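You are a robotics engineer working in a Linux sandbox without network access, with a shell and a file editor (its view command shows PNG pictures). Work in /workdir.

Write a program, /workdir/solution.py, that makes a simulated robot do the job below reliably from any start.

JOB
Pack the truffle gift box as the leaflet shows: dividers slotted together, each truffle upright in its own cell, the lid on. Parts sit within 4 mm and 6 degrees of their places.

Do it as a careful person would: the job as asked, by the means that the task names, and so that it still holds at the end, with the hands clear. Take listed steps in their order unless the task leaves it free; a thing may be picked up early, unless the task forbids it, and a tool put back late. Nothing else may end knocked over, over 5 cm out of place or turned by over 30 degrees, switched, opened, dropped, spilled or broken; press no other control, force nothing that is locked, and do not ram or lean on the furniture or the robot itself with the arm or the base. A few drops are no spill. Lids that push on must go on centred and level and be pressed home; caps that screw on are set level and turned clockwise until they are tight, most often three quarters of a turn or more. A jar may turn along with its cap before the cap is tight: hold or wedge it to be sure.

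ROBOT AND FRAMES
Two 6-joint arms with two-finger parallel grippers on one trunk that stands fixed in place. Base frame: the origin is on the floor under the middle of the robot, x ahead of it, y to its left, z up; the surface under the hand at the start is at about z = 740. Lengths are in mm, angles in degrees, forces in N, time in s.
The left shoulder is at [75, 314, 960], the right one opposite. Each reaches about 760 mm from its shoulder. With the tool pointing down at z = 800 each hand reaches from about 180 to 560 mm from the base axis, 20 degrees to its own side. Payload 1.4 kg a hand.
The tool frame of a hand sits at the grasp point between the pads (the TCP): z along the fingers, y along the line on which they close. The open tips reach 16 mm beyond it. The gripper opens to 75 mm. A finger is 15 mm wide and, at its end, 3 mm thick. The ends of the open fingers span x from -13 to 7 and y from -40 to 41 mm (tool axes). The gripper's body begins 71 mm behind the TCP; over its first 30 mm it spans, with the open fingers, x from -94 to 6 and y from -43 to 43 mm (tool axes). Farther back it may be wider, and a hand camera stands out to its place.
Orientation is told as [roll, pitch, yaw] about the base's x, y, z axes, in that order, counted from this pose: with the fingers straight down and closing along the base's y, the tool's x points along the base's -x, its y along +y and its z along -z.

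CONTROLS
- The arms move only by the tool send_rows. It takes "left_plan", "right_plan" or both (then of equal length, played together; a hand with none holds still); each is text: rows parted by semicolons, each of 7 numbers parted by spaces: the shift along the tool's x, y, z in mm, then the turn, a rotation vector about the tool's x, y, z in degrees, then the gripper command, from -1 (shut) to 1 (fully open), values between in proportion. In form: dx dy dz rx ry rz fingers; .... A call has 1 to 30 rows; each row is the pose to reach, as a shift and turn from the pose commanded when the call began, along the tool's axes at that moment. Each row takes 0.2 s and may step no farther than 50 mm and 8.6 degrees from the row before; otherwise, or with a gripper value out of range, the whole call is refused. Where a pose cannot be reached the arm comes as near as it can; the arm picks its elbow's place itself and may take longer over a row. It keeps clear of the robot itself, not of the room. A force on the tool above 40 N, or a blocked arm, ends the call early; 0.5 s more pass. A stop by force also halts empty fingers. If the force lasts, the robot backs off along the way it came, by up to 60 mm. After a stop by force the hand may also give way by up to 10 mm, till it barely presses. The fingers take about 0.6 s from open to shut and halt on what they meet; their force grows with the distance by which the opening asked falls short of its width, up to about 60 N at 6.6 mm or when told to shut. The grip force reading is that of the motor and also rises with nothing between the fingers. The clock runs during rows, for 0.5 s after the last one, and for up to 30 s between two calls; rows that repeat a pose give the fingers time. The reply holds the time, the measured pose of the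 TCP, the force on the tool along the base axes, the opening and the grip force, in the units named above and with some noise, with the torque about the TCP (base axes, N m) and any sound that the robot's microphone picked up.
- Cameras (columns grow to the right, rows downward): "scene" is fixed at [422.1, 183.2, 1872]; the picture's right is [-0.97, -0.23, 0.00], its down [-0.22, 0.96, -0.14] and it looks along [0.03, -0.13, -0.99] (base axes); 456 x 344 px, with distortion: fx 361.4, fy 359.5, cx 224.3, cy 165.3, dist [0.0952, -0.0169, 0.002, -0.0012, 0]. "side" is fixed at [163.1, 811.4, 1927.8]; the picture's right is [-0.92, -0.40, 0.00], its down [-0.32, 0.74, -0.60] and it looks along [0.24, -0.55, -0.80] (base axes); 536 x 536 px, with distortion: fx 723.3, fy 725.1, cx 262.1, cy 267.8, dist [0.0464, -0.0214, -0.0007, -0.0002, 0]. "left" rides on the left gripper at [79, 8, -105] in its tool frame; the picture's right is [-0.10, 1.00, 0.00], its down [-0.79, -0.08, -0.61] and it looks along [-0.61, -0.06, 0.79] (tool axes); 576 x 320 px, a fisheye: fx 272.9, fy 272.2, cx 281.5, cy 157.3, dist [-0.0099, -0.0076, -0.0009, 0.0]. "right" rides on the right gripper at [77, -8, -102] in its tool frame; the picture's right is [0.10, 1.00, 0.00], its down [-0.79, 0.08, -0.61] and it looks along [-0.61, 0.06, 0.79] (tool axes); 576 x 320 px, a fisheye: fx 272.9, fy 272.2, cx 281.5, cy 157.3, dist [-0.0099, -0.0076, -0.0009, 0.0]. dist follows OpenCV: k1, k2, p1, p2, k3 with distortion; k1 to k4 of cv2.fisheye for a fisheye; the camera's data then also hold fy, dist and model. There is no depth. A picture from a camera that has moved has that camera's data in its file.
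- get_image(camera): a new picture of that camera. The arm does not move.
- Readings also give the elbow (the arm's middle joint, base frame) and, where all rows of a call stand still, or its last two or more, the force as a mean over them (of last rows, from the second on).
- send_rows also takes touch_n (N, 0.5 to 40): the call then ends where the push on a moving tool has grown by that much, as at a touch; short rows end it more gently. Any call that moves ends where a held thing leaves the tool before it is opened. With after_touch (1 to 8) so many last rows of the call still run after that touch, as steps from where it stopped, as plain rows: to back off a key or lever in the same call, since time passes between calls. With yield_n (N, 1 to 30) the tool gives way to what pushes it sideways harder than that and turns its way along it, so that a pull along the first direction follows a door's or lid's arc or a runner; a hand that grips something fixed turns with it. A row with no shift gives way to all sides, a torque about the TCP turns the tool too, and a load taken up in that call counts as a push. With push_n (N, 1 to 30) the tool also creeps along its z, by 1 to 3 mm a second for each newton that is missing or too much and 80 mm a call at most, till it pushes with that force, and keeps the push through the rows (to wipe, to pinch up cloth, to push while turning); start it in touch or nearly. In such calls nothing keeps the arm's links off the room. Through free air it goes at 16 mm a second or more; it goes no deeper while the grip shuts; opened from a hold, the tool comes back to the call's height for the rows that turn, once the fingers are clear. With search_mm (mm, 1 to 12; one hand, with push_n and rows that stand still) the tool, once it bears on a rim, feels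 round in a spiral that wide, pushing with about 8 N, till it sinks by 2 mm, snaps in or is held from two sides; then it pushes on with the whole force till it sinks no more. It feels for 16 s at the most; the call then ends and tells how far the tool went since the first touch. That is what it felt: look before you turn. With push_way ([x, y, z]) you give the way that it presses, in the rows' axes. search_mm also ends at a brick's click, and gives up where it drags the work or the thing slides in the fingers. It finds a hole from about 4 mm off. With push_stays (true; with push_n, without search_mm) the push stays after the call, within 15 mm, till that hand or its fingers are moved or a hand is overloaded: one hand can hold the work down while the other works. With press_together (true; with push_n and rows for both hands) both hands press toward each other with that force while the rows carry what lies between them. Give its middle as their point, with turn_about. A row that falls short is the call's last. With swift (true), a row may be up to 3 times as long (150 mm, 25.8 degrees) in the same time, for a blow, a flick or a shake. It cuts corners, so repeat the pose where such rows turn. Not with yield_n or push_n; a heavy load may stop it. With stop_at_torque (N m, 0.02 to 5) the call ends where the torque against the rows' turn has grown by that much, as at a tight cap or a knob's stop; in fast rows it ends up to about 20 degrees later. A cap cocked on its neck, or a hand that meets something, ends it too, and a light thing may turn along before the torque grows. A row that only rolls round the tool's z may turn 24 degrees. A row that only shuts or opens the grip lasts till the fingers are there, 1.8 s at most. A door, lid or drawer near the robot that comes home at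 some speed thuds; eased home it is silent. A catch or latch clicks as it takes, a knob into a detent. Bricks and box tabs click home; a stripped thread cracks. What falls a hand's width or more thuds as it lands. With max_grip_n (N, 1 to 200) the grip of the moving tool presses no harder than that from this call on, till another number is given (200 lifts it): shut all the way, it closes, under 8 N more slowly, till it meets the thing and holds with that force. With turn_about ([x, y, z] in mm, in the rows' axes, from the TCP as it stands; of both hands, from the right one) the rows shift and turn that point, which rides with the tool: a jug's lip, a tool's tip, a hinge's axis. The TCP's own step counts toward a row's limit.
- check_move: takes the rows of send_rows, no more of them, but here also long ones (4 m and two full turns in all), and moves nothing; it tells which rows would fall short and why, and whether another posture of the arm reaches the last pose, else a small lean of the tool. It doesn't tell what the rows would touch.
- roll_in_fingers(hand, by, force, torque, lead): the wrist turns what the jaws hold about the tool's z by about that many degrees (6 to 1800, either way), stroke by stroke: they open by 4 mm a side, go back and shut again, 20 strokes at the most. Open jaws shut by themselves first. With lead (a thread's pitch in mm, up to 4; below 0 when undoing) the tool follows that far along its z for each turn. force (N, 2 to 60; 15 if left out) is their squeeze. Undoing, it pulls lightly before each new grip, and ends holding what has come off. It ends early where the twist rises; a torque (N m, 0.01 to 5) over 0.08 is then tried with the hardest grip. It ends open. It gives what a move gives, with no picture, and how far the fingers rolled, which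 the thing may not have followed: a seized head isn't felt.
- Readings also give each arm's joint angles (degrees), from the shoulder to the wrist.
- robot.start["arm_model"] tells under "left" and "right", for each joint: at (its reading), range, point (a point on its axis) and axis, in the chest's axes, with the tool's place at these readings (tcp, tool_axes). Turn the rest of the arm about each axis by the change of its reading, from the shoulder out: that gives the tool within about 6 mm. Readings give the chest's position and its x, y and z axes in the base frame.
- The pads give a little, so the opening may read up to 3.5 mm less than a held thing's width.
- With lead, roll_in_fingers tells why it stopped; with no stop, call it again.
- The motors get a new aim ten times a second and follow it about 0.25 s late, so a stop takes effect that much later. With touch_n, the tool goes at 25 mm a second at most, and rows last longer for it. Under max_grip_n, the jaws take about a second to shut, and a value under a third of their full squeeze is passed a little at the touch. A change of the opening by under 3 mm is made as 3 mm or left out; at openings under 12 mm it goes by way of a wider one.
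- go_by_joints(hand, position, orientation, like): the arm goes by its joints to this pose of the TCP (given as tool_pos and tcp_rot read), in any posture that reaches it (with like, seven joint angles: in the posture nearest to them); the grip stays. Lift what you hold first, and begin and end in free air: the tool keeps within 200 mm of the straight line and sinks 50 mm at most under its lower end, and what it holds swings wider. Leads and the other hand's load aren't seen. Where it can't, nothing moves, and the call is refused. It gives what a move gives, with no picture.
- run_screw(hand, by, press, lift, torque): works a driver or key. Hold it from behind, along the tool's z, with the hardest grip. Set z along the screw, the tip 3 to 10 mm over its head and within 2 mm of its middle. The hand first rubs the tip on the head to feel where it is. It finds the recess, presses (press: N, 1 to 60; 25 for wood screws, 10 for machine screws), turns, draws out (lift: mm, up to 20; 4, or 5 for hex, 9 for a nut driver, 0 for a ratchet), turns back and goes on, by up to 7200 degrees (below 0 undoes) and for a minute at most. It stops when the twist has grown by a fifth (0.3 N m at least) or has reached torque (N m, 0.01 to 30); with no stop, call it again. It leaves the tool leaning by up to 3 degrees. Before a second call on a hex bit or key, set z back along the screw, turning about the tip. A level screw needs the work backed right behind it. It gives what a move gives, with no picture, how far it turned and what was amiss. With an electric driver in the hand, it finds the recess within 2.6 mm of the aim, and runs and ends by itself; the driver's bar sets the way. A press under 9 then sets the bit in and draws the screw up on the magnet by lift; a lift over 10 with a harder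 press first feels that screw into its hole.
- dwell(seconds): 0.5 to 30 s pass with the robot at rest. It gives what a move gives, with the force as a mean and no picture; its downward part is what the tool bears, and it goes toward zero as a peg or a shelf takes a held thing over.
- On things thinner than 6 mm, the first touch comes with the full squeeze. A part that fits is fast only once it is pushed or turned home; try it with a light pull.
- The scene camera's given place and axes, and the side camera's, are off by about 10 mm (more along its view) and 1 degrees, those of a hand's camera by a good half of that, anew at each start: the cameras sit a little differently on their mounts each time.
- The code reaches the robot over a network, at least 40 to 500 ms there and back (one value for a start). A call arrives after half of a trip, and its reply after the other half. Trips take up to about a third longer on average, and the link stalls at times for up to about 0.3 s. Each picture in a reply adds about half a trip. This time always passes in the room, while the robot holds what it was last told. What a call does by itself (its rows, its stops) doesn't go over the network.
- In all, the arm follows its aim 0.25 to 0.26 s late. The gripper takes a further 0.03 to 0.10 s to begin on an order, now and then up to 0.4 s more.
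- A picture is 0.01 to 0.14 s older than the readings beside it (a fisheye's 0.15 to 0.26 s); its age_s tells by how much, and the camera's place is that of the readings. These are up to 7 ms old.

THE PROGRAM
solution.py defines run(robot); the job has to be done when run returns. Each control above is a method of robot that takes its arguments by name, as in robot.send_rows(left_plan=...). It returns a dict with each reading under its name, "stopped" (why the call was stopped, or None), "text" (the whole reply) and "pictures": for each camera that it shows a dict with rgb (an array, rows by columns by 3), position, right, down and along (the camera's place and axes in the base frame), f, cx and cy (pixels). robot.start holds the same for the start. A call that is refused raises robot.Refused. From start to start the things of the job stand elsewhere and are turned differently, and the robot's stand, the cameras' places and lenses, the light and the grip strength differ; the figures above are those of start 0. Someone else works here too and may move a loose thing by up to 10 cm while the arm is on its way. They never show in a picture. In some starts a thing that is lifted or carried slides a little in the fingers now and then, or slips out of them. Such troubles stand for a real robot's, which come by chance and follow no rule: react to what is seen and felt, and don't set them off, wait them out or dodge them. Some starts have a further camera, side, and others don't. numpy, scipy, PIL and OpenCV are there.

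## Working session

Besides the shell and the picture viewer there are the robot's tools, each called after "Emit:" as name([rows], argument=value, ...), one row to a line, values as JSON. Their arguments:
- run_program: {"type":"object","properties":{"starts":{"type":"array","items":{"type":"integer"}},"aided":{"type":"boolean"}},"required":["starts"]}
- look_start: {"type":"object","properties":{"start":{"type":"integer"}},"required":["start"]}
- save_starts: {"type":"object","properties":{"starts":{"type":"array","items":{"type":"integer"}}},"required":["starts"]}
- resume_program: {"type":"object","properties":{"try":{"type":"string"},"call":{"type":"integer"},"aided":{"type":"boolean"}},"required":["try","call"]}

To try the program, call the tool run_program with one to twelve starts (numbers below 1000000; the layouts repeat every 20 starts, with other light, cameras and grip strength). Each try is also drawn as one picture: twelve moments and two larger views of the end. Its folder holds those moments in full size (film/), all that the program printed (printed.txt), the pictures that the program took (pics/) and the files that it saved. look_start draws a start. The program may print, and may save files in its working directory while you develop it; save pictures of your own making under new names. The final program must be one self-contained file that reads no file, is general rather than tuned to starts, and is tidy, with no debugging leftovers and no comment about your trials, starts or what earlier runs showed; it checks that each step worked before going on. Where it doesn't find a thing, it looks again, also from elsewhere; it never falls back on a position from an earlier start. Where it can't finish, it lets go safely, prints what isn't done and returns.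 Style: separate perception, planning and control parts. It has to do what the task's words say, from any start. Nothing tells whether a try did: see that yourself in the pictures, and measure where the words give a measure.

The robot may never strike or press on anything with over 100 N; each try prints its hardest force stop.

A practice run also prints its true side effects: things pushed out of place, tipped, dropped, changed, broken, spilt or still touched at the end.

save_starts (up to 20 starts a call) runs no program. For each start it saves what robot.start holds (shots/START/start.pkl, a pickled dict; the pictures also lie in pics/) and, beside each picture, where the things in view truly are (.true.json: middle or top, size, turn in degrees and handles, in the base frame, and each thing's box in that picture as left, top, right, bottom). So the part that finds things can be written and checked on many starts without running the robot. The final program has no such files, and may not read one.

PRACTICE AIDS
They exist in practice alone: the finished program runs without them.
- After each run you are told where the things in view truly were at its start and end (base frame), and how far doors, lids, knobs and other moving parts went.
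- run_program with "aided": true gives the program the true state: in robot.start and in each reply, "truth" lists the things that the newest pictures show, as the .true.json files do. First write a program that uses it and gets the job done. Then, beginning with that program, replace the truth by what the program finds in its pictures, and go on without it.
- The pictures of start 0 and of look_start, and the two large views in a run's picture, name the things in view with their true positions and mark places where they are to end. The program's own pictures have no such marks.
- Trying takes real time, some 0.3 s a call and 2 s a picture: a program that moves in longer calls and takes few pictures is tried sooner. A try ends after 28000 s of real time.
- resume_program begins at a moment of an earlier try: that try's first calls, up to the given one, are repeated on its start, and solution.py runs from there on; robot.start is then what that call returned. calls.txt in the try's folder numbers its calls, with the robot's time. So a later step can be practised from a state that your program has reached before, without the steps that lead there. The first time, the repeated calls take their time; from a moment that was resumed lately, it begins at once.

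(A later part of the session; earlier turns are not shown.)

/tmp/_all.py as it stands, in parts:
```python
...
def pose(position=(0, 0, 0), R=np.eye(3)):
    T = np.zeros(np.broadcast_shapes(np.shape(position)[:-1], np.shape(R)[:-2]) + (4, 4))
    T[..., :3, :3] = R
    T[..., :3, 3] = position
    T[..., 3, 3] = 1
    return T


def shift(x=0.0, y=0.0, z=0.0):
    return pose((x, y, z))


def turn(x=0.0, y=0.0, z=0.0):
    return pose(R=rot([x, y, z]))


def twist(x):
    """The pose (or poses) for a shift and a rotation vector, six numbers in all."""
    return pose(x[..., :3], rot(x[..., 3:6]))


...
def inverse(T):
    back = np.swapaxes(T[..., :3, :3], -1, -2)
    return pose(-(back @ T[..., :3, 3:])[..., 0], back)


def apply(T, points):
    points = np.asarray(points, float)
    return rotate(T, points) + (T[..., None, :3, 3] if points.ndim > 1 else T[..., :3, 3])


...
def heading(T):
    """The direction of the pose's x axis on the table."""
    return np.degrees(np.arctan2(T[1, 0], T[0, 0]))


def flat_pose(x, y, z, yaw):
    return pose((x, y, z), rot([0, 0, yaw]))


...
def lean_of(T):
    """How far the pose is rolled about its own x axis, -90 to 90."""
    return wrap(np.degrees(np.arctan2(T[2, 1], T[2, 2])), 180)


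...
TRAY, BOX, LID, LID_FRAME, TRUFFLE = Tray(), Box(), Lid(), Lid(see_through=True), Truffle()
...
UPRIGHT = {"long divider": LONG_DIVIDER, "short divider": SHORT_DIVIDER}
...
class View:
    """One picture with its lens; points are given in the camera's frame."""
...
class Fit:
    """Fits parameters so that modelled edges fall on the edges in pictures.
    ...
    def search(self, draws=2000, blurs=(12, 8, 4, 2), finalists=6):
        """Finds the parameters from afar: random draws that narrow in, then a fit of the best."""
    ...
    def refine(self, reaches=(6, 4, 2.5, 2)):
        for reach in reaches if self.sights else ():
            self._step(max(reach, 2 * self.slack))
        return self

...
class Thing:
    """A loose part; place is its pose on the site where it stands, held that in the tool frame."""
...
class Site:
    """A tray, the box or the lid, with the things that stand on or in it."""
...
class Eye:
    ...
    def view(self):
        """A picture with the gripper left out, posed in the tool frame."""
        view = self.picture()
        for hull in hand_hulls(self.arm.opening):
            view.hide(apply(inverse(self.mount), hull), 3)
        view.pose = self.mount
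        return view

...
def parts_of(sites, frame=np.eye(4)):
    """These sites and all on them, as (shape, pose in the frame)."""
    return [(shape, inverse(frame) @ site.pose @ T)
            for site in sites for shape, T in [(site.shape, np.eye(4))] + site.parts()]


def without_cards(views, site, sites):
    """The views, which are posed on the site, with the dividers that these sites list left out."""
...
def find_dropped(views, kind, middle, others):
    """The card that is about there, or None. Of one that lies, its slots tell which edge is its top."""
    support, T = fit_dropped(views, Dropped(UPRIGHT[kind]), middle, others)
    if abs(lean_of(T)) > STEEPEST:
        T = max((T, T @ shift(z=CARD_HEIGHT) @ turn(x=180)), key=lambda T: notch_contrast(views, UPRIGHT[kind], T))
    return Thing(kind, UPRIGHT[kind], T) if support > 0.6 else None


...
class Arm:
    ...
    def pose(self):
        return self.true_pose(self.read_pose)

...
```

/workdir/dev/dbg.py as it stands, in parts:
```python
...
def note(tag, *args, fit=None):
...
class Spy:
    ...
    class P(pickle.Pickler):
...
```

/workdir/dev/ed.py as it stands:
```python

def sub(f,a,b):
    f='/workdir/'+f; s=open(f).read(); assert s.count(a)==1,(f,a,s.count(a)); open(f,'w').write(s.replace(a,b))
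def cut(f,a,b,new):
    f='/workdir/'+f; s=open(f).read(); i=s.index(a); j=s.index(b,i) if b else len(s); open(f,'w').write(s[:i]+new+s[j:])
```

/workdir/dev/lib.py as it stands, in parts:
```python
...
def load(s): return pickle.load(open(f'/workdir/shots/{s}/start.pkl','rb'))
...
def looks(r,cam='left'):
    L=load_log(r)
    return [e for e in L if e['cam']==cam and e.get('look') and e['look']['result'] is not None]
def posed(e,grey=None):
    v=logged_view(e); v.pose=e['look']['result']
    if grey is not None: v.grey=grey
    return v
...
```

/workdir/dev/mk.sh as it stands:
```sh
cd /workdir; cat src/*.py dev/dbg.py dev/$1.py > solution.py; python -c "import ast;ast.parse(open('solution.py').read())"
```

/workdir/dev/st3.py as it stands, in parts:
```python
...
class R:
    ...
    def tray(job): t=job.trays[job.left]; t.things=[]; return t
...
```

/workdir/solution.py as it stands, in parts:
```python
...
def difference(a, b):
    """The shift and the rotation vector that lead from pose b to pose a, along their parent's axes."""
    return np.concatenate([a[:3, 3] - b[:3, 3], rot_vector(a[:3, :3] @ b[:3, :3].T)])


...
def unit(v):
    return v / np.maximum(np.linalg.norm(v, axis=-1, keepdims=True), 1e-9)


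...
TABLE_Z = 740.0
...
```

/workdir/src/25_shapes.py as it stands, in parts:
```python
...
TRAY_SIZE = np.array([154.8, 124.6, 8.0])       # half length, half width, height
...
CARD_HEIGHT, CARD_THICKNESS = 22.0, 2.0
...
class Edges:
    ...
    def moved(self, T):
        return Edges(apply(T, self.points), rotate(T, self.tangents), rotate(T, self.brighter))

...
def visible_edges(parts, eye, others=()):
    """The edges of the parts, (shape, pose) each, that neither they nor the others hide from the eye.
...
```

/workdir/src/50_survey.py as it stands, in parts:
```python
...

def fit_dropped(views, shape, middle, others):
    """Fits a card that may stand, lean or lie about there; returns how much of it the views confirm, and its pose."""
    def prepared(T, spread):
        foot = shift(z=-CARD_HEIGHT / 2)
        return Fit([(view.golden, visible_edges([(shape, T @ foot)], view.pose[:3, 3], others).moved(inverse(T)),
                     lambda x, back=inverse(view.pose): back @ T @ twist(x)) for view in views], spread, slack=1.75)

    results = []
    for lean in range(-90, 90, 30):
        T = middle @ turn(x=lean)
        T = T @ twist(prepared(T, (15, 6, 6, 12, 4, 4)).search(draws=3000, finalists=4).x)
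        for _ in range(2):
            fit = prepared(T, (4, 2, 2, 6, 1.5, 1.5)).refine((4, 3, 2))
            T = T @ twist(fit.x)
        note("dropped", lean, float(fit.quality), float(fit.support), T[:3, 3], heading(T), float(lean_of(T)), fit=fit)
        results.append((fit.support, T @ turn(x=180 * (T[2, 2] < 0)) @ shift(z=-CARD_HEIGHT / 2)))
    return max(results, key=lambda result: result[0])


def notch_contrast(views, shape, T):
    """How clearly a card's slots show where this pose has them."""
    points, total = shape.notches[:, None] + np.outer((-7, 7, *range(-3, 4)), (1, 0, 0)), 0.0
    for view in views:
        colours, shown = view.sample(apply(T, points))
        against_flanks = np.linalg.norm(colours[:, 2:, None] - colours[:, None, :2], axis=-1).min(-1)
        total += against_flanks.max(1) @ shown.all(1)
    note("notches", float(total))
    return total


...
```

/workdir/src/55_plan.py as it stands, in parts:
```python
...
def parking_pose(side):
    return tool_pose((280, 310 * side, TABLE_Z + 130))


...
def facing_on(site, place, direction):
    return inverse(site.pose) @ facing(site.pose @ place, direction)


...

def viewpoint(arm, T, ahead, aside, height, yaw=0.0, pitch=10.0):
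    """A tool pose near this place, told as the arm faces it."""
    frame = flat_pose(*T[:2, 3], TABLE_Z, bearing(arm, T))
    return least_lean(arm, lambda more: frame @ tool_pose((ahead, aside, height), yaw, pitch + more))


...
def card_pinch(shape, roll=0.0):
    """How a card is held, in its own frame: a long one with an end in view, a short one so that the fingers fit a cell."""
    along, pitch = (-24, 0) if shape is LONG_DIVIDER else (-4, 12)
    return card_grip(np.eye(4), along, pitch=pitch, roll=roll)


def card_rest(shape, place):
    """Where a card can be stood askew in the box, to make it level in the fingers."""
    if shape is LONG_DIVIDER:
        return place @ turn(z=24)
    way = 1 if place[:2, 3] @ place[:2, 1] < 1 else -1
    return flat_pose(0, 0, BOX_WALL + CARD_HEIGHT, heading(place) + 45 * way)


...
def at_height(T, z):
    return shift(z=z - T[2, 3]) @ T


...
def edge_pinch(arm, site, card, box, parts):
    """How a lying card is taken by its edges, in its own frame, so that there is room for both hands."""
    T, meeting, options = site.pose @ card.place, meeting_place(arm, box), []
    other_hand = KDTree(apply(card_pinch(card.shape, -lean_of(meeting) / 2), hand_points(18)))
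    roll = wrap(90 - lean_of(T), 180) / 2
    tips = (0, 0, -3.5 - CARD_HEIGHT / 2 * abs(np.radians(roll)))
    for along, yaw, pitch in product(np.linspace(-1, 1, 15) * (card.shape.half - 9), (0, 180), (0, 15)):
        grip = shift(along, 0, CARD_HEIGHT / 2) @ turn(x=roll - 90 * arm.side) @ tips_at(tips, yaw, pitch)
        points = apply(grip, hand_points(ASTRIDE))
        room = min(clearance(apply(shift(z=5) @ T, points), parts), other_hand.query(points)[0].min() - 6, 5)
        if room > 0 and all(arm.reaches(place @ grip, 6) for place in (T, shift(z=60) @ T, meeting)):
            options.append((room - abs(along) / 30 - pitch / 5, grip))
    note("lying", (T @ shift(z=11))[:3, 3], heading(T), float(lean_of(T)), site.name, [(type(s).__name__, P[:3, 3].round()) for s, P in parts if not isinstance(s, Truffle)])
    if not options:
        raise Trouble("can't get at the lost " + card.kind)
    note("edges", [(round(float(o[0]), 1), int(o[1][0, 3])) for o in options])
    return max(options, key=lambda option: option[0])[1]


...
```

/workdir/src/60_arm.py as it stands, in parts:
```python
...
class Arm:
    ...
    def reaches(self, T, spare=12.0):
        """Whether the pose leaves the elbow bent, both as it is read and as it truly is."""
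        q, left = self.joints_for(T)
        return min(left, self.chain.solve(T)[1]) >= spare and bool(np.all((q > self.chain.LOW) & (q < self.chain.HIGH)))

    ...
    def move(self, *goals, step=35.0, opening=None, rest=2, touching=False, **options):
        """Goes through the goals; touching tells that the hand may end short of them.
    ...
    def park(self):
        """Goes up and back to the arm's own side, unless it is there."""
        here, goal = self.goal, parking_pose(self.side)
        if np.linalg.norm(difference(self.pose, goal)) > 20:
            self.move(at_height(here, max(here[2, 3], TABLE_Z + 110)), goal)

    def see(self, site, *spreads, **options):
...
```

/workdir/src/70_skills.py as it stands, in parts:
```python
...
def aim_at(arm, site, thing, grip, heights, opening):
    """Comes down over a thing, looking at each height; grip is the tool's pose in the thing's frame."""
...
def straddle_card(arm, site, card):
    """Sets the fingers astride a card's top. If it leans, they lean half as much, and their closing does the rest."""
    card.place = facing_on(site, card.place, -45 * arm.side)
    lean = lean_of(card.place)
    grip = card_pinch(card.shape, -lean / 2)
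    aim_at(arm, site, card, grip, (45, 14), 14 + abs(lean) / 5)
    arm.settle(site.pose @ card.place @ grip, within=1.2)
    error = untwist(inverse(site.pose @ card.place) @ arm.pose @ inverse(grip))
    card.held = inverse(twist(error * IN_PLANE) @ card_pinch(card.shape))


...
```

```bash
cd /workdir && cat dev/t42.py; cat dev/t40.py | head -40; grep -n "sought" runs/084_start82167/notes.txt | head -2; sed -n '10,33p' runs/084_start82167/notes.txt | cut -c1-150; ls runs/084_start82167/fit_118*
```

```text
exec(open('/workdir/dev/t39.py').read().split("for side in (1,-1)")[0])
for r,s,short in (('056',4001,0),('056',4002,0),('056',4004,0),('056',4006,1),('056',4012,1),('056',4013,1),('058',4103,1),('058',4111,0),('058',4012,1),('057',4006,1),('057',4012,1)):
    kind='short divider' if short else 'long divider'
    for f in sorted(glob.glob(f'/workdir/runs/{r}_start{s}/views_*.pkl')):
        d=pickle.load(open(f,'rb'))
        if np.allclose(d['spot'],np.eye(4)): continue
        views=[]
        for v in d['views']:
            w=View.__new__(View); w.__dict__.update(v); w._responses={}; views.append(w)
        tray=Site('t',TRAY); tray.pose=d['pose']; box.pose=d['box']; arm=A(-1 if short else 1)
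        card=find_dropped(views,kind,d['spot'],parts_of((tray,box),tray.pose))
        if card.place[2, 1] * arm.side < 0: card.place = card.place @ turn(z=180)
        t=time.time()
        try: grip=edge_pinch(arm,tray,card,box,parts_of((tray,box)))
        except Trouble as e: print(s,e); break
        W=tray.pose@card.place; print('\n',r,s,'along',grip[0,3].round(),'tcp',(W@grip)[:3,3],arm.joints_for(W@grip)[0],round(time.time()-t,1))
        break
exec(open('/workdir/dev/t39.py').read().split("for side in (1,-1)")[0])
for s in '4006 4012 4013'.split():
    kind='short divider'
    for f in sorted(glob.glob(f'/workdir/runs/056_start{s}/views_*.pkl')):
        d=pickle.load(open(f,'rb'))
        if np.allclose(d['spot'],np.eye(4)): continue
        views=[]
        for v in d['views']:
            w=View.__new__(View); w.__dict__.update(v); w._responses={}; views.append(w)
        tray=Site('t',TRAY); tray.pose=d['pose']; box.pose=d['box']; arm=A(-1)
        card=find_dropped(views,kind,d['spot'],parts_of((tray,box),tray.pose))
        if card.place[2, 1] * arm.side < 0: card.place = card.place @ turn(z=180)
        T=tray.pose@card.place
        print('\n',s,T[:3,3],'x',T[:3,0],'top',T[:3,2],'box',box.pose[:3,3])
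        for yaw in (0,180):
            grip = shift(46, 0, CARD_HEIGHT / 2) @ turn(x=-90 * arm.side) @ tips_at((0, 0, -3.5), yaw)
            for place in (T, shift(z=60) @ T, meeting_place(arm, box)):
                print('  ',yaw,(place@grip)[:3,3],*arm.joints_for(place@grip),arm.reaches(place@grip))
        break
print(arm.chain.LOW,arm.chain.HIGH)
33: 118  180 sought [549.86 312.64 746.25] 87.94 67.23 [(547, 314, 749, -91, 90)]
67: 137  210 sought [549.29 312.63 747.23] 88.13 73.27 [(547, 314, 749, -91, 90)]
 107  162 move left [399.1  418.27 874.37] [ 0.11  0.76  4.37  0.29 -0.24  0.29] [-1.7 -1.   1. ] 0.10 75.00 None
 108  163 locate left left tray 0.94 [-1.03 -2.05  0.56  0.9  -0.06 -0.7 ]
 109  165 move left [368.26 362.12 867.86] [-1.07  0.11 -2.14 -0.39  0.4  -0.55] [ 3.4  1.6 -0.5] 0.10 75.00 None
 110  166 locate left left tray 0.94 [ 1.06 -0.96 -0.18  0.34  0.24 -0.12]
 111  168 move left [410.77 315.61 870.7 ] [-0.16 -0.01  0.67 -0.24 -0.35 -0.14] [-1.2 -0.2 -0.1] 0.00 75.00 None
 112  169 locate left left tray 0.95 [ 0.47 -0.55 -0.   -0.21  0.18 -0.17]
 112  169 bar 1.00 [102.7 -49.6   5. ] 90.00 162.40
 112  169 bar 1.00 [ 95.2 -44.6  12. ] 90.00 155.00
 112  170 bar 1.00 [ 85.2 -37.1  19. ] 90.00 147.50
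 113  172 move left [557.81 352.79 843.8 ] [-0.72 -0.15  0.8   0.13 -0.22  0.41] [-6.4 -0.4 -0.4] 0.20 75.00 None
 114  174 locate left left tray 0.96 [ 0.06  3.43  0.15  0.08 -0.24  0.22]
 115  175 move left [518.39 315.71 841.17] [-1.48  0.4  -1.81  0.01  0.33 -0.25] [-1.7  0.4 -1.5] 0.00 75.00 None
 116  176 locate left left tray 0.98 [-0.41 -3.2  -0.11 -1.23 -0.01  0.23]
 117  177 move left [561.44 274.3  845.1 ] [ 1.13  1.01  2.09 -0.02 -0.11 -0.39] [-6.9  0.2 -0.5] 0.00 75.00 None
 118  179 locate left left tray 0.98 [-0.07  0.76 -0.2  -0.06  0.22 -0.07]
 118  179 dropped -90 0.00 0.00 [102.7 -28.4   5. ] 90.00 -90.00
 118  179 dropped -60 0.74 0.93 [ 93.19 -30.01   8.16] 90.75 -77.79
 118  179 dropped -30 0.69 0.89 [ 89.78 -29.45   2.55] 90.78 -39.75
 118  180 dropped 0 0.78 0.94 [100.21 -30.03   0.65] 90.85 9.92
 118  180 dropped 30 0.78 0.97 [ 95.25 -29.93   3.66] 90.64 41.61
 118  180 dropped 60 0.77 0.98 [ 93.53 -29.85   6.25] 90.51 67.23
 118  180 notches 30.49
 118  180 notches 565.77
 118  180 sought [549.86 312.64 746.25] 87.94 67.23 [(547, 314, 749, -91, 90)]
runs/084_start82167/fit_118_009_locate.jpg
runs/084_start82167/fit_118_010_dropped.jpg
runs/084_start82167/fit_118_011_dropped.jpg
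runs/084_start82167/fit_118_012_dropped.jpg
runs/084_start82167/fit_118_013_dropped.jpg
runs/084_start82167/fit_118_014_dropped.jpg
```

```bash
cd /workdir && cat dev/e22.py; head -12 dev/t39.py; ls runs/05[6-9]*/views_*.pkl | wc -l; sed -n '/^class View/,$p' src/30_view.py | grep -n "def \|golden" | head -40; sed -n '/def golden/,/^$/p' src/30_view.py
```

```text
def main(robot):
    """practice: lets one card go in mid carry, then goes on with the dividers"""
    job = Packer(robot); watch({a.hand: a.eye for a in job.arms})
    rnd = np.random.default_rng(int(abs(robot.start['left_tool_pos'][0] * 1000 + robot.start['right_tool_pos'][1] * 77 + robot.start['pictures']['scene']['f'] * 1000)))
    case = dict(kind=rnd.choice(['long divider', 'short divider']), share=rnd.uniform(0.25, 0.62), skip=0)
    case['skip'] = 1 if case['kind'][0] == 'l' else 2
    print('case', case)
    plain, surv = carry_over, look_round

    def dropping(arm, box, place):
        if arm.load.kind == case['kind']:
            case['skip'] -= 1
            if case['skip'] == -1:
                arm.attend(box)
                path = arm._path([arm.carrying_to(box.pose @ place)], 35.0); k = max(2, int(round(case['share'] * len(path))))
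                rows = [" ".join("%.3f" % v for v in (*untwist(inverse(arm.aim) @ T), -1 if i < k - 1 else -0.7)) for i, T in enumerate(path[:k + 1] + [path[k]] * 3)]
                arm._call(arm.robot.send_rows, **{arm.hand + "_plan": "; ".join(rows)}); arm.aim = arm.read_pose; arm.load = None
                arm.robot.get_image(camera='scene'); print('dropped at row', k, len(path), arm.pose[:3, 3], truth('divider'))
                raise Trouble('practice drop')
        return plain(arm, box, place)

    def saving(arm, site, stances, spot=np.eye(4)):
        views = surv(arm, site, stances, spot)
        if job.troubled:
            pickle.dump(dict(views=[{k: v for k, v in vars(w).items() if k not in ('tinted', 'golden', '_responses')} for w in views], site=site.name, pose=site.pose, spot=spot, box=job.box.pose, truth=STATE['truth']), open('views_%03d.pkl' % STATE['n'], 'wb'))
        return views
    globals().update(carry_over=dropping, look_round=saving)
    job.TRIES = 3
    job.steps = job.steps[:10]
    print('undone', job.work()); job.withdraw()
import sys,glob,pickle,time,os
src=''.join(open(f).read() for f in sorted(glob.glob('/workdir/src/*.py')))
exec(src); np.set_printoptions(precision=1,suppress=True)
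def note(tag,*a,fit=None):
    if tag in('notches','edges'): print('   ',tag,*a,end='')
class A(Arm):
    def __init__(s,side): s.side=side; s.chain=Kinematics(side); s.set_errors(np.zeros(3),np.zeros(3))
box=Site('b',BOX); box.pose=flat_pose(408,15,TABLE_Z,90)
for side in (1,-1):
    g,t=A(side),A(-side)
    for yaw in (0,180):
        grip = shift(46, 0, 11) @ turn(x=-90 * side) @ tips_at((0, 0, -3.5), yaw)
99
6:    def __init__(self, picture):
25:    def _shaded(self, levels):
31:    def tinted(self):
37:    def golden(self):
42:    def suited_to(self, shape):
43:        return self.tinted if shape is TRAY else self.golden if isinstance(shape, Divider) else self
45:    def _distort(self, x, y):
56:    def pixels(self, points):
65:    def outline(self, points, tangents):
71:    def _indices(self, at):
75:    def shows(self, at):
78:    def telling(self, at):
82:    def hide(self, corners, margin):
89:    def colours(self, at):
95:    def sample(self, points):
100:    def edge_response(self, at, normals, signed, blur):
111:    def _response_maps(self, blur):
132:    def edges_near(self, at, normals, signed, reach, count=4):
    def golden(self):
        """The same view with gold card bright and all else dark."""
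        gold = goldness(cv2.GaussianBlur(self.image, (0, 0), 0.5))
        return self._shaded(np.clip(DULL + 1200 * (gold - np.median(gold[self.free > 0])), DULL, 230))
```

```bash
cd /workdir && cat > dev/t47.py <<'E'
"""regression of the dropped card's fit on saved views"""
exec(open('/workdir/dev/lib.py').read())
from multiprocessing import Pool
def cases():
    out=[]
    for f in sorted(glob.glob('/workdir/runs/05[6-9]*/views_*.pkl')):
        if not np.allclose(pickle.load(open(f,'rb'))['spot'],np.eye(4)): out.append(f)
    return out+[('084_start82167',n) for n in (118,137,156,175)]
def one(f):
    if isinstance(f,tuple):
        E=[e for e in looks(f[0]) if f[1]-4<=e['n']<=f[1]]; views=[posed(e) for e in E]; L=E[-1]['look']
        d=dict(site='left tray',pose=L['pose'],spot=flat_pose(102.7,-29.6,5,90),box=flat_pose(410,9,740,90),truth=E[-1]['truth']); name='%s %d'%f
    else:
        d=pickle.load(open(f,'rb')); views=[]; name=f.split('/')[-2]+' '+f[-7:-4]
        for v in d['views']:
            w=View.__new__(View); w.__dict__.update(v); w._responses={}; views.append(w)
    at=(d['pose']@d['spot'])[:2,3]
    cards=sorted((t for t in d['truth'] or [] if 'divider' in t['name']),key=lambda t:np.hypot(*(at-t['centre'][:2])))
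    if not cards: return name+' no truth'
    t=cards[0]; box=Site('b',BOX); box.pose=d['box']; site=Site('t',TRAY); site.pose=d['pose']
    sites=() if d['site']=='air' else (box,) if d['site']=='box' else (site,box)
    if sites:
        sites[0].things=[Thing(c['name'],UPRIGHT[c['name']],inverse(d['pose'])@flat_pose(*c['centre'][:2],c['centre'][2]-11,c['yaw'])) for c in cards[1:]]
        without_cards(views,sites[0],sites)
    card=find_dropped(views,t['name'],d['spot'],parts_of(sites,d['pose']))
    if not card: return name+' none'
    T=d['pose']@card.place; tilt=min(t['tilt'],180-t['tilt'])
    return '%s %-10s z %5.1f true %3d  dz %+5.1f | lean %4.0f true %3d  d %+4.0f'%(name,d['site'],(T@shift(z=11))[2,3],t['centre'][2],(T@shift(z=11))[2,3]-t['centre'][2],abs(lean_of(T)),tilt,abs(lean_of(T))-tilt)
if __name__=='__main__':
    cv2.setNumThreads(1)
    with Pool(8) as p: print('\n'.join(p.map(one,cases(),1)))
E
nproc; time OMP_NUM_THREADS=1 OPENBLAS_NUM_THREADS=1 python dev/t47.py > /tmp/old.txt 2>&1; cat /tmp/old.txt
```

```text
2
056_start4000 136 box        z 773.4 true 773  dz  +0.4 | lean    0 true  12  d  -12
056_start4001 152 left tray  z 747.0 true 748  dz  -1.0 | lean   89 true  89  d   +0
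056_start4001 172 left tray  z 746.7 true 748  dz  -1.3 | lean   89 true  89  d   +0
056_start4002 128 left tray  z 746.3 true 747  dz  -0.7 | lean   85 true  90  d   -5
056_start4002 148 left tray  z 746.9 true 747  dz  -0.1 | lean   89 true  90  d   -1
056_start4003 128 left tray  z 756.3 true 759  dz  -2.7 | lean    7 true   6  d   +1
056_start4004 136 left tray  z 744.5 true 746  dz  -1.5 | lean   86 true  90  d   -4
056_start4004 156 left tray  z 744.9 true 746  dz  -1.1 | lean   86 true  90  d   -4
056_start4005 133 left tray  z 758.5 true 759  dz  -0.5 | lean    2 true   0  d   +2
056_start4006 250 right tray z 753.2 true 753  dz  +0.2 | lean   67 true  67  d   -0
056_start4006 271 right tray z 753.2 true 753  dz  +0.2 | lean   67 true  67  d   -0
056_start4008 132 left tray  z 754.0 true 756  dz  -2.0 | lean    3 true   3  d   -0
056_start4011 130 left tray  z 757.9 true 758  dz  -0.1 | lean    4 true   5  d   -1
056_start4012 257 right tray z 749.4 true 749  dz  +0.4 | lean   90 true  90  d   -0
056_start4012 278 right tray z 749.1 true 749  dz  +0.1 | lean   90 true  90  d   -0
056_start4013 277 right tray z 755.5 true 755  dz  +0.5 | lean   86 true  85  d   +1
056_start4013 298 right tray z 755.3 true 755  dz  +0.3 | lean   86 true  85  d   +1
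056_start4014 130 left tray  z 757.5 true 758  dz  -0.5 | lean    3 true   5  d   -2
057_start4001 153 left tray  z 755.2 true 756  dz  -0.8 | lean   32 true  31  d   +1
057_start4002 134 left tray  z 745.1 true 747  dz  -1.9 | lean   87 true  90  d   -3
057_start4002 151 air        z 832.3 true 834  dz  -1.7 | lean   17 true  20  d   -3
057_start4004 132 left tray  z 745.3 true 747  dz  -1.7 | lean   87 true  90  d   -3
057_start4004 149 air        z 831.6 true 834  dz  -2.4 | lean   16 true  19  d   -3
057_start4006 252 right tray z 755.6 true 756  dz  -0.4 | lean   89 true  90  d   -1
057_start4006 269 air        z 831.3 true 834  dz  -2.7 | lean   16 true  21  d   -5
057_start4012 255 right tray z 749.7 true 748  dz  +1.7 | lean   83 true  83  d   -0
057_start4012 271 air        z 826.3 true 832  dz  -5.7 | lean   12 true  20  d   -8
057_start4013 248 right tray z 756.7 true 757  dz  -0.3 | lean   86 true  85  d   +1
057_start4013 265 air        z 827.8 true 832  dz  -4.2 | lean   18 true  21  d   -3
058_start4006 252 right tray z 757.5 true 759  dz  -1.5 | lean    0 true   0  d   +0
058_start4012 276 right tray z 752.9 true 753  dz  -0.1 | lean   86 true  86  d   +0
058_start4012 293 air        z 829.3 true 832  dz  -2.7 | lean   18 true  21  d   -3
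058_start4013 254 right tray z 757.1 true 757  dz  +0.1 | lean   88 true  87  d   +1
058_start4013 271 air        z 827.8 true 832  dz  -4.2 | lean   18 true  21  d   -3
058_start4103 251 right tray z 748.1 true 749  dz  -0.9 | lean   87 true  88  d   -1
058_start4103 282 right tray z 748.1 true 749  dz  -0.9 | lean   87 true  88  d   -1
058_start4105 245 box        z 770.1 true 767  dz  +3.1 | lean    3 true   0  d   +3
058_start4108 138 left tray  z 755.9 true 757  dz  -1.1 | lean    4 true   4  d   +0
058_start4111 129 left tray  z 745.5 true 747  dz  -1.5 | lean   88 true  90  d   -2
058_start4111 146 air        z 830.1 true 832  dz  -1.9 | lean   17 true  19  d   -2
058_start4116 131 left tray  z 764.7 true 765  dz  -0.3 | lean    5 true   9  d   -4
058_start4117 129 left tray  z 758.9 true 759  dz  -0.1 | lean    2 true   0  d   +2
058_start4119 262 right tray z 758.9 true 759  dz  -0.1 | lean   11 true  10  d   +1
059_start4004 130 left tray  z 751.5 true 753  dz  -1.5 | lean   56 true  54  d   +2
059_start4012 268 right tray z 748.7 true 748  dz  +0.7 | lean   84 true  84  d   -0
059_start4012 284 air        z 827.2 true 833  dz  -5.8 | lean   16 true  21  d   -5
059_start4100 140 left tray  z 749.5 true 749  dz  +0.5 | lean   87 true  90  d   -3
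059_start4100 157 air        z 827.9 true 830  dz  -2.1 | lean   15 true  17  d   -2
059_start4103 264 right tray z 747.8 true 748  dz  -0.2 | lean   87 true  88  d   -1
059_start4103 281 air        z 828.7 true 832  dz  -3.3 | lean   18 true  21  d   -3
059_start4109 259 right tray z 765.4 true 765  dz  +0.4 | lean    3 true   6  d   -3
059_start4114 127 left tray  z 753.8 true 754  dz  -0.2 | lean   87 true  86  d   +1
059_start4114 144 air        z 828.9 true 831  dz  -2.1 | lean   22 true  22  d   -0
059_start4115 257 right tray z 747.9 true 748  dz  -0.1 | lean   84 true  84  d   -0
059_start4115 273 air        z 831.7 true 831  dz  +0.7 | lean   18 true  20  d   -2
084_start82167 118 left tray  z 746.2 true 749  dz  -2.8 | lean   67 true  90  d  -23
084_start82167 137 left tray  z 747.2 true 749  dz  -1.8 | lean   73 true  90  d  -17
084_start82167 156 left tray  z 747.4 true 749  dz  -1.6 | lean   74 true  90  d  -16
084_start82167 175 left tray  z 746.5 true 749  dz  -2.5 | lean   64 true  90  d  -26
real	1m14.561s
user	2m18.969s
sys	0m4.328s
```

```bash
cd /workdir && sed -n '/^class Box/,/^class Divider/p' src/25_shapes.py; sed -n '/^def block/,/^class Shape/p' src/25_shapes.py; python - <<'E'
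exec(open('/workdir/dev/ed.py').read())
cut('src/50_survey.py','def fit_dropped','def notch_contrast','''def depth_in_ground(shape, middle, others):
    """How far a card with its middle in this pose reaches into the table or a tray."""
    points = apply(middle, np.array([(x, 0, z) for x in np.linspace(-1, 1, 9) for z in (-0.5, 0.5)]) * (shape.half, 0, CARD_HEIGHT))
    ground = np.zeros(len(points))
    for T in (T for other, T in others if other is TRAY):
        ground[np.all(np.abs(apply(inverse(T), points)[:, :2]) < TRAY_SIZE[:2] - 5, 1)] = TRAY_SIZE[2]
    return max((ground - points[:, 2]).max(), 0)


def fit_dropped(views, shape, middle, others):
    """Fits a card that may stand, lean or lie about there; returns how much of it the views confirm, and its pose.

    Lean and height are hard to tell apart, so a pose that reaches into the ground counts for less.
    """
    def prepared(T, spread):
        foot = shift(z=-CARD_HEIGHT / 2)
        return Fit([(view.golden, visible_edges([(shape, T @ foot)], view.pose[:3, 3], others).moved(inverse(T)),
                     lambda x, back=inverse(view.pose): back @ T @ twist(x)) for view in views], spread, slack=1.75)

    def lifted(T):
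        return shift(z=depth_in_ground(shape, T, others)) @ T

    results = []
    for lean in range(-90, 90, 30):
        T = shift(z=1) @ lifted(middle @ turn(x=lean))
        T = T @ twist(prepared(T, (15, 6, 6, 12, 4, 4)).search(draws=3000, finalists=4).x)
        for _ in range(2):
            T = lifted(T)
            fit = prepared(T, (4, 2, 2, 6, 1.5, 1.5)).refine((4, 3, 2))
            T = T @ twist(fit.x)
        note("dropped", lean, float(fit.quality), float(fit.support), T[:3, 3], heading(T), float(lean_of(T)), fit=fit)
        score = fit.support - 0.04 * max(depth_in_ground(shape, T, others) - 1.5, 0)
        results.append((score, lifted(T) @ turn(x=180 * (T[2, 2] < 0)) @ shift(z=-CARD_HEIGHT / 2)))
    return max(results, key=lambda result: result[0])


''')
E
sed -i 's/Pool(8)/Pool(2)/' dev/t47.py; OMP_NUM_THREADS=1 OPENBLAS_NUM_THREADS=1 python dev/t47.py > /tmp/new.txt 2>&1; paste <(cut -c1-30,48-57,75-90 /tmp/old.txt) <(cut -c48-57,75-90 /tmp/new.txt) | awk '{print}' | grep -v " air "
```

```text
class Box(Shape):
    def __init__(self):
        x, y, z = BOX_SIZE
        u, v = x - BOX_WALL, y - BOX_WALL
        edges = (Edges.rectangle(x, y, z) + Edges.rectangle(u, v, z, -1) + Edges.rectangle(u, v, BOX_WALL, 0, 5)
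                 + Edges.rectangle(x, y, 0, 1, 4) + uprights(x, y, 0, z) + uprights(u, v, BOX_WALL, z))
        for end in (u - 3, 3 - u):
            for middle in (CELL / 2, -CELL / 2):
                for side in (1, -1):
                    rib = [(end, middle + 1.6 * side, h) for h in (BOX_WALL + 2, RIB_TOP - 3)]
                    edges += Edges.line(rib, 3, (0, side, 0))
        super().__init__(edges, walls(x, y, BOX_WALL, z) + [block(x, y, 0, BOX_WALL)])


class Divider(Shape):
def block(x, y, foot, top):
    return (-x, -y, foot), (x, y, top)


def walls(x, y, thickness, top):
    u, v = x - thickness, y - thickness
    return [((-x, -y, 0), (x, -v, top)), ((-x, v, 0), (x, y, top)), ((-x, -y, 0), (-u, y, top)), ((u, -y, 0), (x, y, top))]


def uprights(x, y, foot, top, spacing=3.0):
    return sum((Edges.line([(s * x, t * y, foot), (s * x, t * y, top)], spacing) for s in (1, -1) for t in (1, -1)), Edges())


class Tray(Shape):
    def __init__(self):
        x, y, z = TRAY_SIZE
        super().__init__(Edges.rectangle(x, y, z - 0.6, 1, 6), [block(x, y, 0, z - 0.6)])

    def outline(self, eye):
        outward = np.cross(self.edges.tangents, UP)
        near = ((eye - self.edges.points) * outward).sum(1) > 0
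        return self.edges[~near] + self.edges[near].moved(shift(z=1.5 - TRAY_SIZE[2]))


class Box(Shape):
    def __init__(self):
        x, y, z = BOX_SIZE
        u, v = x - BOX_WALL, y - BOX_WALL
        edges = (Edges.rectangle(x, y, z) + Edges.rectangle(u, v, z, -1) + Edges.rectangle(u, v, BOX_WALL, 0, 5)
                 + Edges.rectangle(x, y, 0, 1, 4) + uprights(x, y, 0, z) + uprights(u, v, BOX_WALL, z))
        for end in (u - 3, 3 - u):
            for middle in (CELL / 2, -CELL / 2):
                for side in (1, -1):
                    rib = [(end, middle + 1.6 * side, h) for h in (BOX_WALL + 2, RIB_TOP - 3)]
                    edges += Edges.line(rib, 3, (0, side, 0))
        super().__init__(edges, walls(x, y, BOX_WALL, z) + [block(x, y, 0, BOX_WALL)])


class Divider(Shape):
    def __init__(self, length, slots, slots_up):
        self.half = length / 2
        y, top = CARD_THICKNESS / 2, CARD_HEIGHT
        whole = [(-self.half, self.half)]
        slot_sides = [slot + side for slot in slots for side in (-2.5, 2.5)]
        self.stretches = stops = np.sort([*whole[0]] + slot_sides).reshape(-1, 2)
        self.tops = sum((Edges.line([(a, 0, top), (b, 0, top)]) for a, b in (stops if slots_up else whole)), Edges())
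        self.notches = np.array([(slot, 0, top - 5 if slots_up else 5) for slot in slots])
        self.feet = sum((Edges.line([(a, 0, 0), (b, 0, 0)]) for a, b in (whole if slots_up else stops)), Edges())
        super().__init__(Edges(), [block(self.half, y, 0, top)])

    def outline(self, eye):
        edges = Edges()
        for side in np.array([0.5, -0.5]) * (CARD_THICKNESS + GOLD_BLOOM):
            shows = eye[1] / side > 1
            line = self.feet if shows else self.tops
            edges += Edges(line.points + (0, side, 0), line.tangents, (0, -side, 0))
            for end in (self.half, -self.half):
                if shows != (eye[0] / end > 1) and abs(eye[1]) > 0.15 * eye[2]:
                    edges += Edges.line([(end, side, 1), (end, side, CARD_HEIGHT - 1)], 2.5, (-end, 0, 0))
        for end in (self.half, -self.half) if abs(eye[1]) < 0.2 * eye[2] else ():
            z = 0 if eye[0] / end > 1 else CARD_HEIGHT
            edges += Edges.line([(end, -0.3, z), (end, 0.3, z)], 0.12, (-end, 0, 0))
        return edges


class Dropped(Divider):
    """A divider that may lean or lie, and so may be seen from any side."""

    def __init__(self, divider):
        self.half, self.blocks = divider.half, divider.blocks

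    def outline(self, eye):
        middle = np.array([0, 0, CARD_HEIGHT / 2])
        half = middle + (self.half, (CARD_THICKNESS + GOLD_BLOOM) / 2, 0)
        edges = Edges()
        for along, s, t in product((0, 2), (1, -1), (1, -1)):
            rim, face, length = s * np.eye(3)[2 - along], t * np.eye(3)[1], half * np.eye(3)[along]
            corner = middle + half * (rim + face)
            if ((eye - corner) @ rim > 0) != ((eye - corner) @ face > 0):
                edges += Edges.line([corner - length, corner + length], 1.5 if along else 4, -rim - face)
        return edges


class Seated(Shape):
    """A divider in the box, where its bright top shows best."""

    def __init__(self, divider):
        y = (CARD_THICKNESS + GOLD_BLOOM) / 2
        lines = [Edges.line([(a, side * y, CARD_HEIGHT), (b, side * y, CARD_HEIGHT)], 3, (0, -side, 0))
                 for a, b in divider.stretches for side in (1, -1)]
        super().__init__(sum(lines, Edges()), divider.blocks)


class Lid(Shape):
    def __init__(self, see_through=False):
        x, y, z = LID_SIZE
        frame, bar = 15.4, 10.0
        pane = (x - frame - bar) / 2
        edges = Edges.rectangle(x, y, z, 1) + Edges.rectangle(x, y, 0, 0, 5) + uprights(x, y, 0, z)
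        for side in (1, -1):
            edges += Edges.rectangle(pane, y - frame, z).moved(shift(side * (bar + pane)))
        panes_out = walls(x, y, frame, z) + [block(bar, y, LID_SKIRT, z)]
        super().__init__(edges, (panes_out if see_through else [block(x, y, 0, z)]) + [block(9, 9, z, KNOB_TOP - 1)])

    def outline(self, eye):
        across = unit(np.cross(eye, UP)) * KNOB_RADIUS
        sides = [Edges.line([side * across + (0, 0, z) for z in (KNOB_FOOT, KNOB_TOP - 3)], 2) for side in (1, -1)]
        return sum(sides, self.edges)


class Truffle(Shape):
    """A ball in a cup, with its top along the axis. However it lies, its frame stays level under the ball's middle."""

    CENTRE = np.array([0, 0, TRUFFLE_MIDDLE])

    def __init__(self, axis=UP):
        self.axis = axis
        self.stance = pose(self.CENTRE, rot(unit(np.cross(UP, axis)) * np.degrees(np.arccos(axis[2])))) @ pose(-self.CENTRE)
        super().__init__(Edges(), [block(x, y, 0, 2 * TRUFFLE_MIDDLE) for x, y in ((14, 7), (11, 11), (7, 14))])

    @staticmethod
    def rims(centres, eye, count):
        """Points and tangents round the outlines of balls, lowest point first."""
        ray = centres[..., None, :] - eye
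        share = TRUFFLE_RADIUS / np.linalg.norm(ray, axis=-1, keepdims=True)
        across = unit(np.cross(ray, [0.01, 0.02, 1]))
        down = np.cross(unit(ray), across)
        angles = np.linspace(0, 2 * np.pi, count, endpoint=False)[:, None]
        outward = np.cos(angles) * down + np.sin(angles) * across
        points = centres[..., None, :] - ray * share ** 2 + outward * TRUFFLE_RADIUS * np.sqrt(1 - share ** 2)
        return points, np.cross(unit(ray), outward)

    @staticmethod
    def cups(feet, eye, count):
        """Points and tangents along the near side of standing cups, at their feet and at their rims."""
        angles = np.arctan2(*(eye - feet).T[1::-1])[:, None] + np.linspace(-1, 1, count)
        outward = np.stack([np.cos(angles), np.sin(angles), 0 * angles], -1)
        points = feet[:, None] + np.hstack([CUP_FOOT * outward, CUP_RIM * outward + (0, 0, CUP_HEIGHT)])
        return points, np.cross(UP, np.hstack([outward, outward]))

    def outline(self, eye):
        return self._upright_outline(apply(inverse(self.stance), eye)).moved(self.stance)

    def _upright_outline(self, eye):
        ball = Edges(*self.rims(self.CENTRE, eye, 44))
        edges = ball[ball.points[:, 2] > TRUFFLE_MIDDLE - 1]
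        flare = (CUP_RIM - CUP_FOOT) / CUP_HEIGHT
        steepness = (CUP_FOOT + flare * eye[2]) / max(np.hypot(*eye[:2]), 1e-6)
        if abs(steepness) > 0.8:
            return edges
        angles = np.arctan2(eye[1], eye[0]) + np.linspace(-1, 1, 11) * np.arccos(steepness)
        outward = np.stack([np.cos(angles), np.sin(angles), 0 * angles], 1)
        along = np.cross(UP, outward)
        foot, rim = CUP_FOOT * outward, CUP_RIM * outward + (0, 0, CUP_HEIGHT)
        bottom = Edges(foot, along, outward).moved(turn(z=0 if eye[2] > 0 else 180))
        edges += bottom + Edges(rim, along, UP)[1:-1]
        return sum((Edges.line([foot[k], rim[k]], 2.5, outward[k]) for k in (0, -1)), edges)

    def hides(self, points, eye):
        ray = points - eye
        along = np.clip(((self.CENTRE - eye) * ray).sum(1) / (ray * ray).sum(1), 0, 1)
        return np.linalg.norm(eye + along[:, None] * ray - self.CENTRE, axis=1) < TRUFFLE_RADIUS - 0.2


TRAY, BOX, LID, LID_FRAME, TRUFFLE = Tray(), Box(), Lid(), Lid(see_through=True), Truffle()
AIR = Shape(Edges(), [])   # for a site that shows nothing: there the hand goes by its readings
TOPPLED = [Truffle(rot([0, 0, yaw]) @ rot([0, tilt, 0]) @ UP) for tilt in (75, 100, 127) for yaw in range(0, 360, 15)]
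LONG_DIVIDER = Divider(166.0, (-CELL, 0.0, CELL), slots_up=True)
SHORT_DIVIDER = Divider(122.0, (-CELL / 2, CELL / 2), slots_up=False)
LONG_SEATED, SHORT_SEATED = Seated(LONG_DIVIDER), Seated(SHORT_DIVIDER)
CELLS = [pose((u * CELL, v * CELL, BOX_WALL)) for u in (-1.5, -0.5, 0.5, 1.5) for v in (-1, 0, 1)]
UPRIGHT = {"long divider": LONG_DIVIDER, "short divider": SHORT_DIVIDER}
SEATED = {"long divider": LONG_SEATED, "short divider": SHORT_SEATED}


def visible_edges(parts, eye, others=()):
    """The edges of the parts, (shape, pose) each, that neither they nor the others hide from the eye.

    Edges that point at the eye don't show, nor does gold card against gold card.
    """
    edges = sum((shape.outline(apply(inverse(T), eye)).moved(T) for shape, T in parts), Edges())
    edges = edges[np.abs((unit(edges.points - eye) * edges.tangents).sum(1)) < 0.95]
    for shape, T in list(parts) + list(others):
        back = inverse(T)
        edges = edges[~shape.hides(apply(back, edges.points), apply(back, eye))]
        if isinstance(shape, Divider) and isinstance(parts[0][0], Divider):
            backdrop = eye + 2 * (edges.points - 2 * unit(edges.brighter) - eye)
            edges = edges[~shape.hides(apply(back, backdrop), apply(back, eye))]
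    return edges.facing(eye)


def finger_edges(opening):
    """The fingers' outline as their camera sees it, in the tool frame."""
    lines = [[(6, 2.3, 16), (6, 0.7, 16)], [(6, 3.2, 14.5), (6.3, 7.2, -9.7)], [(6.4, 8, -12.6), (6.7, 17.7, -37)]]
    if opening > 30:
        lines.append([(-10, 0.15, 12.5), (-43, 1.75, -26.8)])
    return sum((Edges.line([(x, side * (y + opening / 2), z) for x, y, z in line], 1.6)
                for line in lines for side in (1, -1)), Edges())


def hand_hulls(opening):
    """Convex pieces that cover the gripper, in the tool frame."""
    knuckle = [(6.4, 0, -11), (6.4, 7.5, -11), (-30, 1, -11), (-30, 7.5, -11)]
    pieces = [knuckle + [(6, 0, 16), (6, 3, 16), (-7, 0, 16), (-7, 3, 16)],
              knuckle + [(7, 0, -70), (7, 27, -58), (7, 27, -72), (-80, 3, -70), (-80, 25, -72), (-54, 2, -40)]]
    hulls = [[(x, side * (y + opening / 2), z) for x, y, z in piece] for piece in pieces for side in (1, -1)]
    return hulls + [[(x, y, z) for x in (8, -40, -94) for y in (-46, -15, 15, 46) for z in (-66, -100)]]


def hand_points(opening):
    """Points all over the gripper and its camera, in the tool frame."""
    camera = [(x, y, z) for x in (55, 100) for y in (-28, 28) for z in (-88, -125)]
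    shares = np.linspace(0, 0.5, 4)[:, None, None, None]
    hulls = map(np.array, hand_hulls(opening) + [camera])
    return np.vstack([(hull + shares * (hull[:, None] - hull)).reshape(-1, 3) for hull in hulls])
056_start4000 136 box        zdz  +0.4 |12  d  -12	dz  +0.4 |12  d  -12
056_start4001 152 left tray  zdz  -1.0 |89  d   +0	dz  -0.5 |89  d   +1
056_start4001 172 left tray  zdz  -1.3 |89  d   +0	dz  -0.4 |89  d   +1
056_start4002 128 left tray  zdz  -0.7 |90  d   -5	dz  -0.2 |90  d   -0
056_start4002 148 left tray  zdz  -0.1 |90  d   -1	dz  -0.1 |90  d   -1
056_start4003 128 left tray  zdz  -2.7 | 6  d   +1	dz  -0.5 | 6  d   +1
056_start4004 136 left tray  zdz  -1.5 |90  d   -4	dz  +0.4 |90  d   -3
056_start4004 156 left tray  zdz  -1.1 |90  d   -4	dz  -0.1 |90  d   -2
056_start4005 133 left tray  zdz  -0.5 | 0  d   +2	dz  +0.1 | 0  d   +2
056_start4006 250 right tray zdz  +0.2 |67  d   -0	dz  +0.2 |67  d   -1
056_start4006 271 right tray zdz  +0.2 |67  d   -0	dz  +0.2 |67  d   -0
056_start4008 132 left tray  zdz  -2.0 | 3  d   -0	dz  +0.3 | 3  d   -0
056_start4011 130 left tray  zdz  -0.1 | 5  d   -1	dz  -0.1 | 5  d   -1
056_start4012 257 right tray zdz  +0.4 |90  d   -0	dz  +0.4 |90  d   -0
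056_start4012 278 right tray zdz  +0.1 |90  d   -0	dz  +0.1 |90  d   -0
056_start4013 277 right tray zdz  +0.5 |85  d   +1	dz  +0.5 |85  d   +1
056_start4013 298 right tray zdz  +0.3 |85  d   +1	dz  +0.3 |85  d   +1
056_start4014 130 left tray  zdz  -0.5 | 5  d   -2	dz  +0.2 | 5  d   -2
057_start4001 153 left tray  zdz  -0.8 |31  d   +1	dz  +0.0 |31  d   +1
057_start4002 134 left tray  zdz  -1.9 |90  d   -3	dz  -1.0 |90  d   -2
057_start4004 132 left tray  zdz  -1.7 |90  d   -3	dz  -0.7 |90  d   -1
057_start4006 252 right tray zdz  -0.4 |90  d   -1	dz  -0.0 |90  d   -1
057_start4012 255 right tray zdz  +1.7 |83  d   -0	dz  +1.7 |83  d   -0
057_start4013 248 right tray zdz  -0.3 |85  d   +1	dz  -0.3 |85  d   +1
058_start4006 252 right tray zdz  -1.5 | 0  d   +0	dz  +0.5 | 0  d   +1
058_start4012 276 right tray zdz  -0.1 |86  d   +0	dz  -0.1 |86  d   +0
058_start4013 254 right tray zdz  +0.1 |87  d   +1	dz  +0.1 |87  d   +1
058_start4103 251 right tray zdz  -0.9 |88  d   -1	dz  -0.9 |88  d   -1
058_start4103 282 right tray zdz  -0.9 |88  d   -1	dz  -0.9 |88  d   -1
058_start4105 245 box        zdz  +3.1 | 0  d   +3	dz  +3.1 | 0  d   +3
058_start4108 138 left tray  zdz  -1.1 | 4  d   +0	dz  +1.4 | 4  d   -0
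058_start4111 129 left tray  zdz  -1.5 |90  d   -2	dz  -0.3 |90  d   -1
058_start4116 131 left tray  zdz  -0.3 | 9  d   -4	dz  -0.3 | 9  d   -4
058_start4117 129 left tray  zdz  -0.1 | 0  d   +2	dz  -0.0 | 0  d   +2
058_start4119 262 right tray zdz  -0.1 |10  d   +1	dz  +0.3 |10  d   +2
059_start4004 130 left tray  zdz  -1.5 |54  d   +2	dz  -1.3 |54  d   +2
059_start4012 268 right tray zdz  +0.7 |84  d   -0	dz  +0.7 |84  d   -0
059_start4100 140 left tray  zdz  +0.5 |90  d   -3	dz  +0.5 |90  d   -3
059_start4103 264 right tray zdz  -0.2 |88  d   -1	dz  -0.2 |88  d   -1
059_start4109 259 right tray zdz  +0.4 | 6  d   -3	dz  +0.4 | 6  d   -3
059_start4114 127 left tray  zdz  -0.2 |86  d   +1	dz  -0.2 |86  d   +1
059_start4115 257 right tray zdz  -0.1 |84  d   -0	dz  -0.1 |84  d   -0
084_start82167 118 left tray   dz  -2.8  90  d  -23	 dz  +0.5  90  d   -3
084_start82167 137 left tray   dz  -1.8  90  d  -17	 dz  +0.1  90  d   -5
084_start82167 156 left tray   dz  -1.6  90  d  -16	 dz  +0.1  90  d   -5
084_start82167 175 left tray   dz  -2.5  90  d  -26	 dz  +0.1  90  d   -4
```

```bash
cd /workdir && python - <<'E'
exec(open('/workdir/dev/ed.py').read())
sub('src/50_survey.py','''    points = apply(middle, np.array([(x, 0, z) for x in np.linspace(-1, 1, 9) for z in (-0.5, 0.5)]) * (shape.half, 0, CARD_HEIGHT))
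''','''    rims = [(x, 0, z * CARD_HEIGHT) for x in np.linspace(-shape.half, shape.half, 9) for z in (-0.5, 0.5)]
    points = apply(middle, np.array(rims))
''')
sub('src/55_plan.py','''    note("lying", (T @ shift(z=11))[:3, 3], heading(T), float(lean_of(T)), site.name, [(type(s).__name__, P[:3, 3].round()) for s, P in parts if not isinstance(s, Truffle)])
''','')
sub('src/55_plan.py','''def card_rest(shape, place):''','''def pinch_roll(arm, shape, T):
    """The fingers' roll against a leaning card. They lean half as much as it does, or less if that is out of reach."""
    rolls = lean_of(T) * np.linspace(-0.5, -1, 6)
    return next((roll for roll in rolls if arm.reaches(shift(z=45) @ T @ card_pinch(shape, roll), 6)), rolls[0])


def card_rest(shape, place):''')
sub('src/55_plan.py','''def viewpoint(arm, T, ahead''','''def way_out(arm, T):
    """The pose above this one from which the hand can travel: straight up, or as much inward as the arm's reach needs."""
    above = at_height(T, max(T[2, 3], TABLE_Z + 110))
    inward = unit((arm.chain.root - above[:3, 3]) * (1, 1, 0))
    poses = (pose(way * inward) @ above for way in range(0, 100, 5))
    return next((nearer for nearer in poses if arm.reaches(nearer, 8)), above)


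def viewpoint(arm, T, ahead''')
sub('src/60_arm.py','''        here, goal = self.goal, parking_pose(self.side)
        if np.linalg.norm(difference(self.pose, goal)) > 20:
            self.move(at_height(here, max(here[2, 3], TABLE_Z + 110)), goal)
''','''        goal = parking_pose(self.side)
        if np.linalg.norm(difference(self.pose, goal)) > 20:
            self.move(way_out(self, self.goal), goal)
''')
sub('src/70_skills.py','''    """Sets the fingers astride a card's top. If it leans, they lean half as much, and their closing does the rest."""
    card.place = facing_on(site, card.place, -45 * arm.side)
    lean = lean_of(card.place)
    grip = card_pinch(card.shape, -lean / 2)
    aim_at(arm, site, card, grip, (45, 14), 14 + abs(lean) / 5)
''','''    """Sets the fingers astride a card's top. If it leans, they lean part of the way, and their closing does the rest."""
    card.place = facing_on(site, card.place, -45 * arm.side)
    roll = pinch_roll(arm, card.shape, site.pose @ card.place)
    grip = card_pinch(card.shape, roll)
    aim_at(arm, site, card, grip, (45, 14), 14 + 0.4 * abs(roll))
''')
E
sh dev/mk.sh e31; python dev/names.py solution.py
```

```text
undefined [('_s', '<module>')]
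unused ['MOVES', 'TOPPLED_0', 'TOPPLED_1', 'TOPPLED_10', 'TOPPLED_11', 'TOPPLED_12', 'TOPPLED_13', 'TOPPLED_14', 'TOPPLED_15', 'TOPPLED_16', 'TOPPLED_17', 'TOPPLED_18', 'TOPPLED_19', 'TOPPLED_2', 'TOPPLED_20', 'TOPPLED_21', 'TOPPLED_22', 'TOPPLED_23', 'TOPPLED_24', 'TOPPLED_25', 'TOPPLED_26', 'TOPPLED_27', 'TOPPLED_28', 'TOPPLED_29', 'TOPPLED_3', 'TOPPLED_30', 'TOPPLED_31', 'TOPPLED_32', 'TOPPLED_33', 'TOPPLED_34', 'TOPPLED_35', 'TOPPLED_36', 'TOPPLED_37', 'TOPPLED_38', 'TOPPLED_39', 'TOPPLED_4', 'TOPPLED_40', 'TOPPLED_41', 'TOPPLED_42', 'TOPPLED_43', 'TOPPLED_44', 'TOPPLED_45', 'TOPPLED_46', 'TOPPLED_47', 'TOPPLED_48', 'TOPPLED_49', 'TOPPLED_5', 'TOPPLED_50', 'TOPPLED_51', 'TOPPLED_52', 'TOPPLED_53', 'TOPPLED_54', 'TOPPLED_55', 'TOPPLED_56', 'TOPPLED_57', 'TOPPLED_58', 'TOPPLED_59', 'TOPPLED_6', 'TOPPLED_60', 'TOPPLED_61', 'TOPPLED_62', 'TOPPLED_63', 'TOPPLED_64', 'TOPPLED_65', 'TOPPLED_66', 'TOPPLED_67', 'TOPPLED_68', 'TOPPLED_69', 'TOPPLED_7', 'TOPPLED_70', 'TOPPLED_71', 'TOPPLED_8', 'TOPPLED_9', 'report', 'run']
unused members []
```

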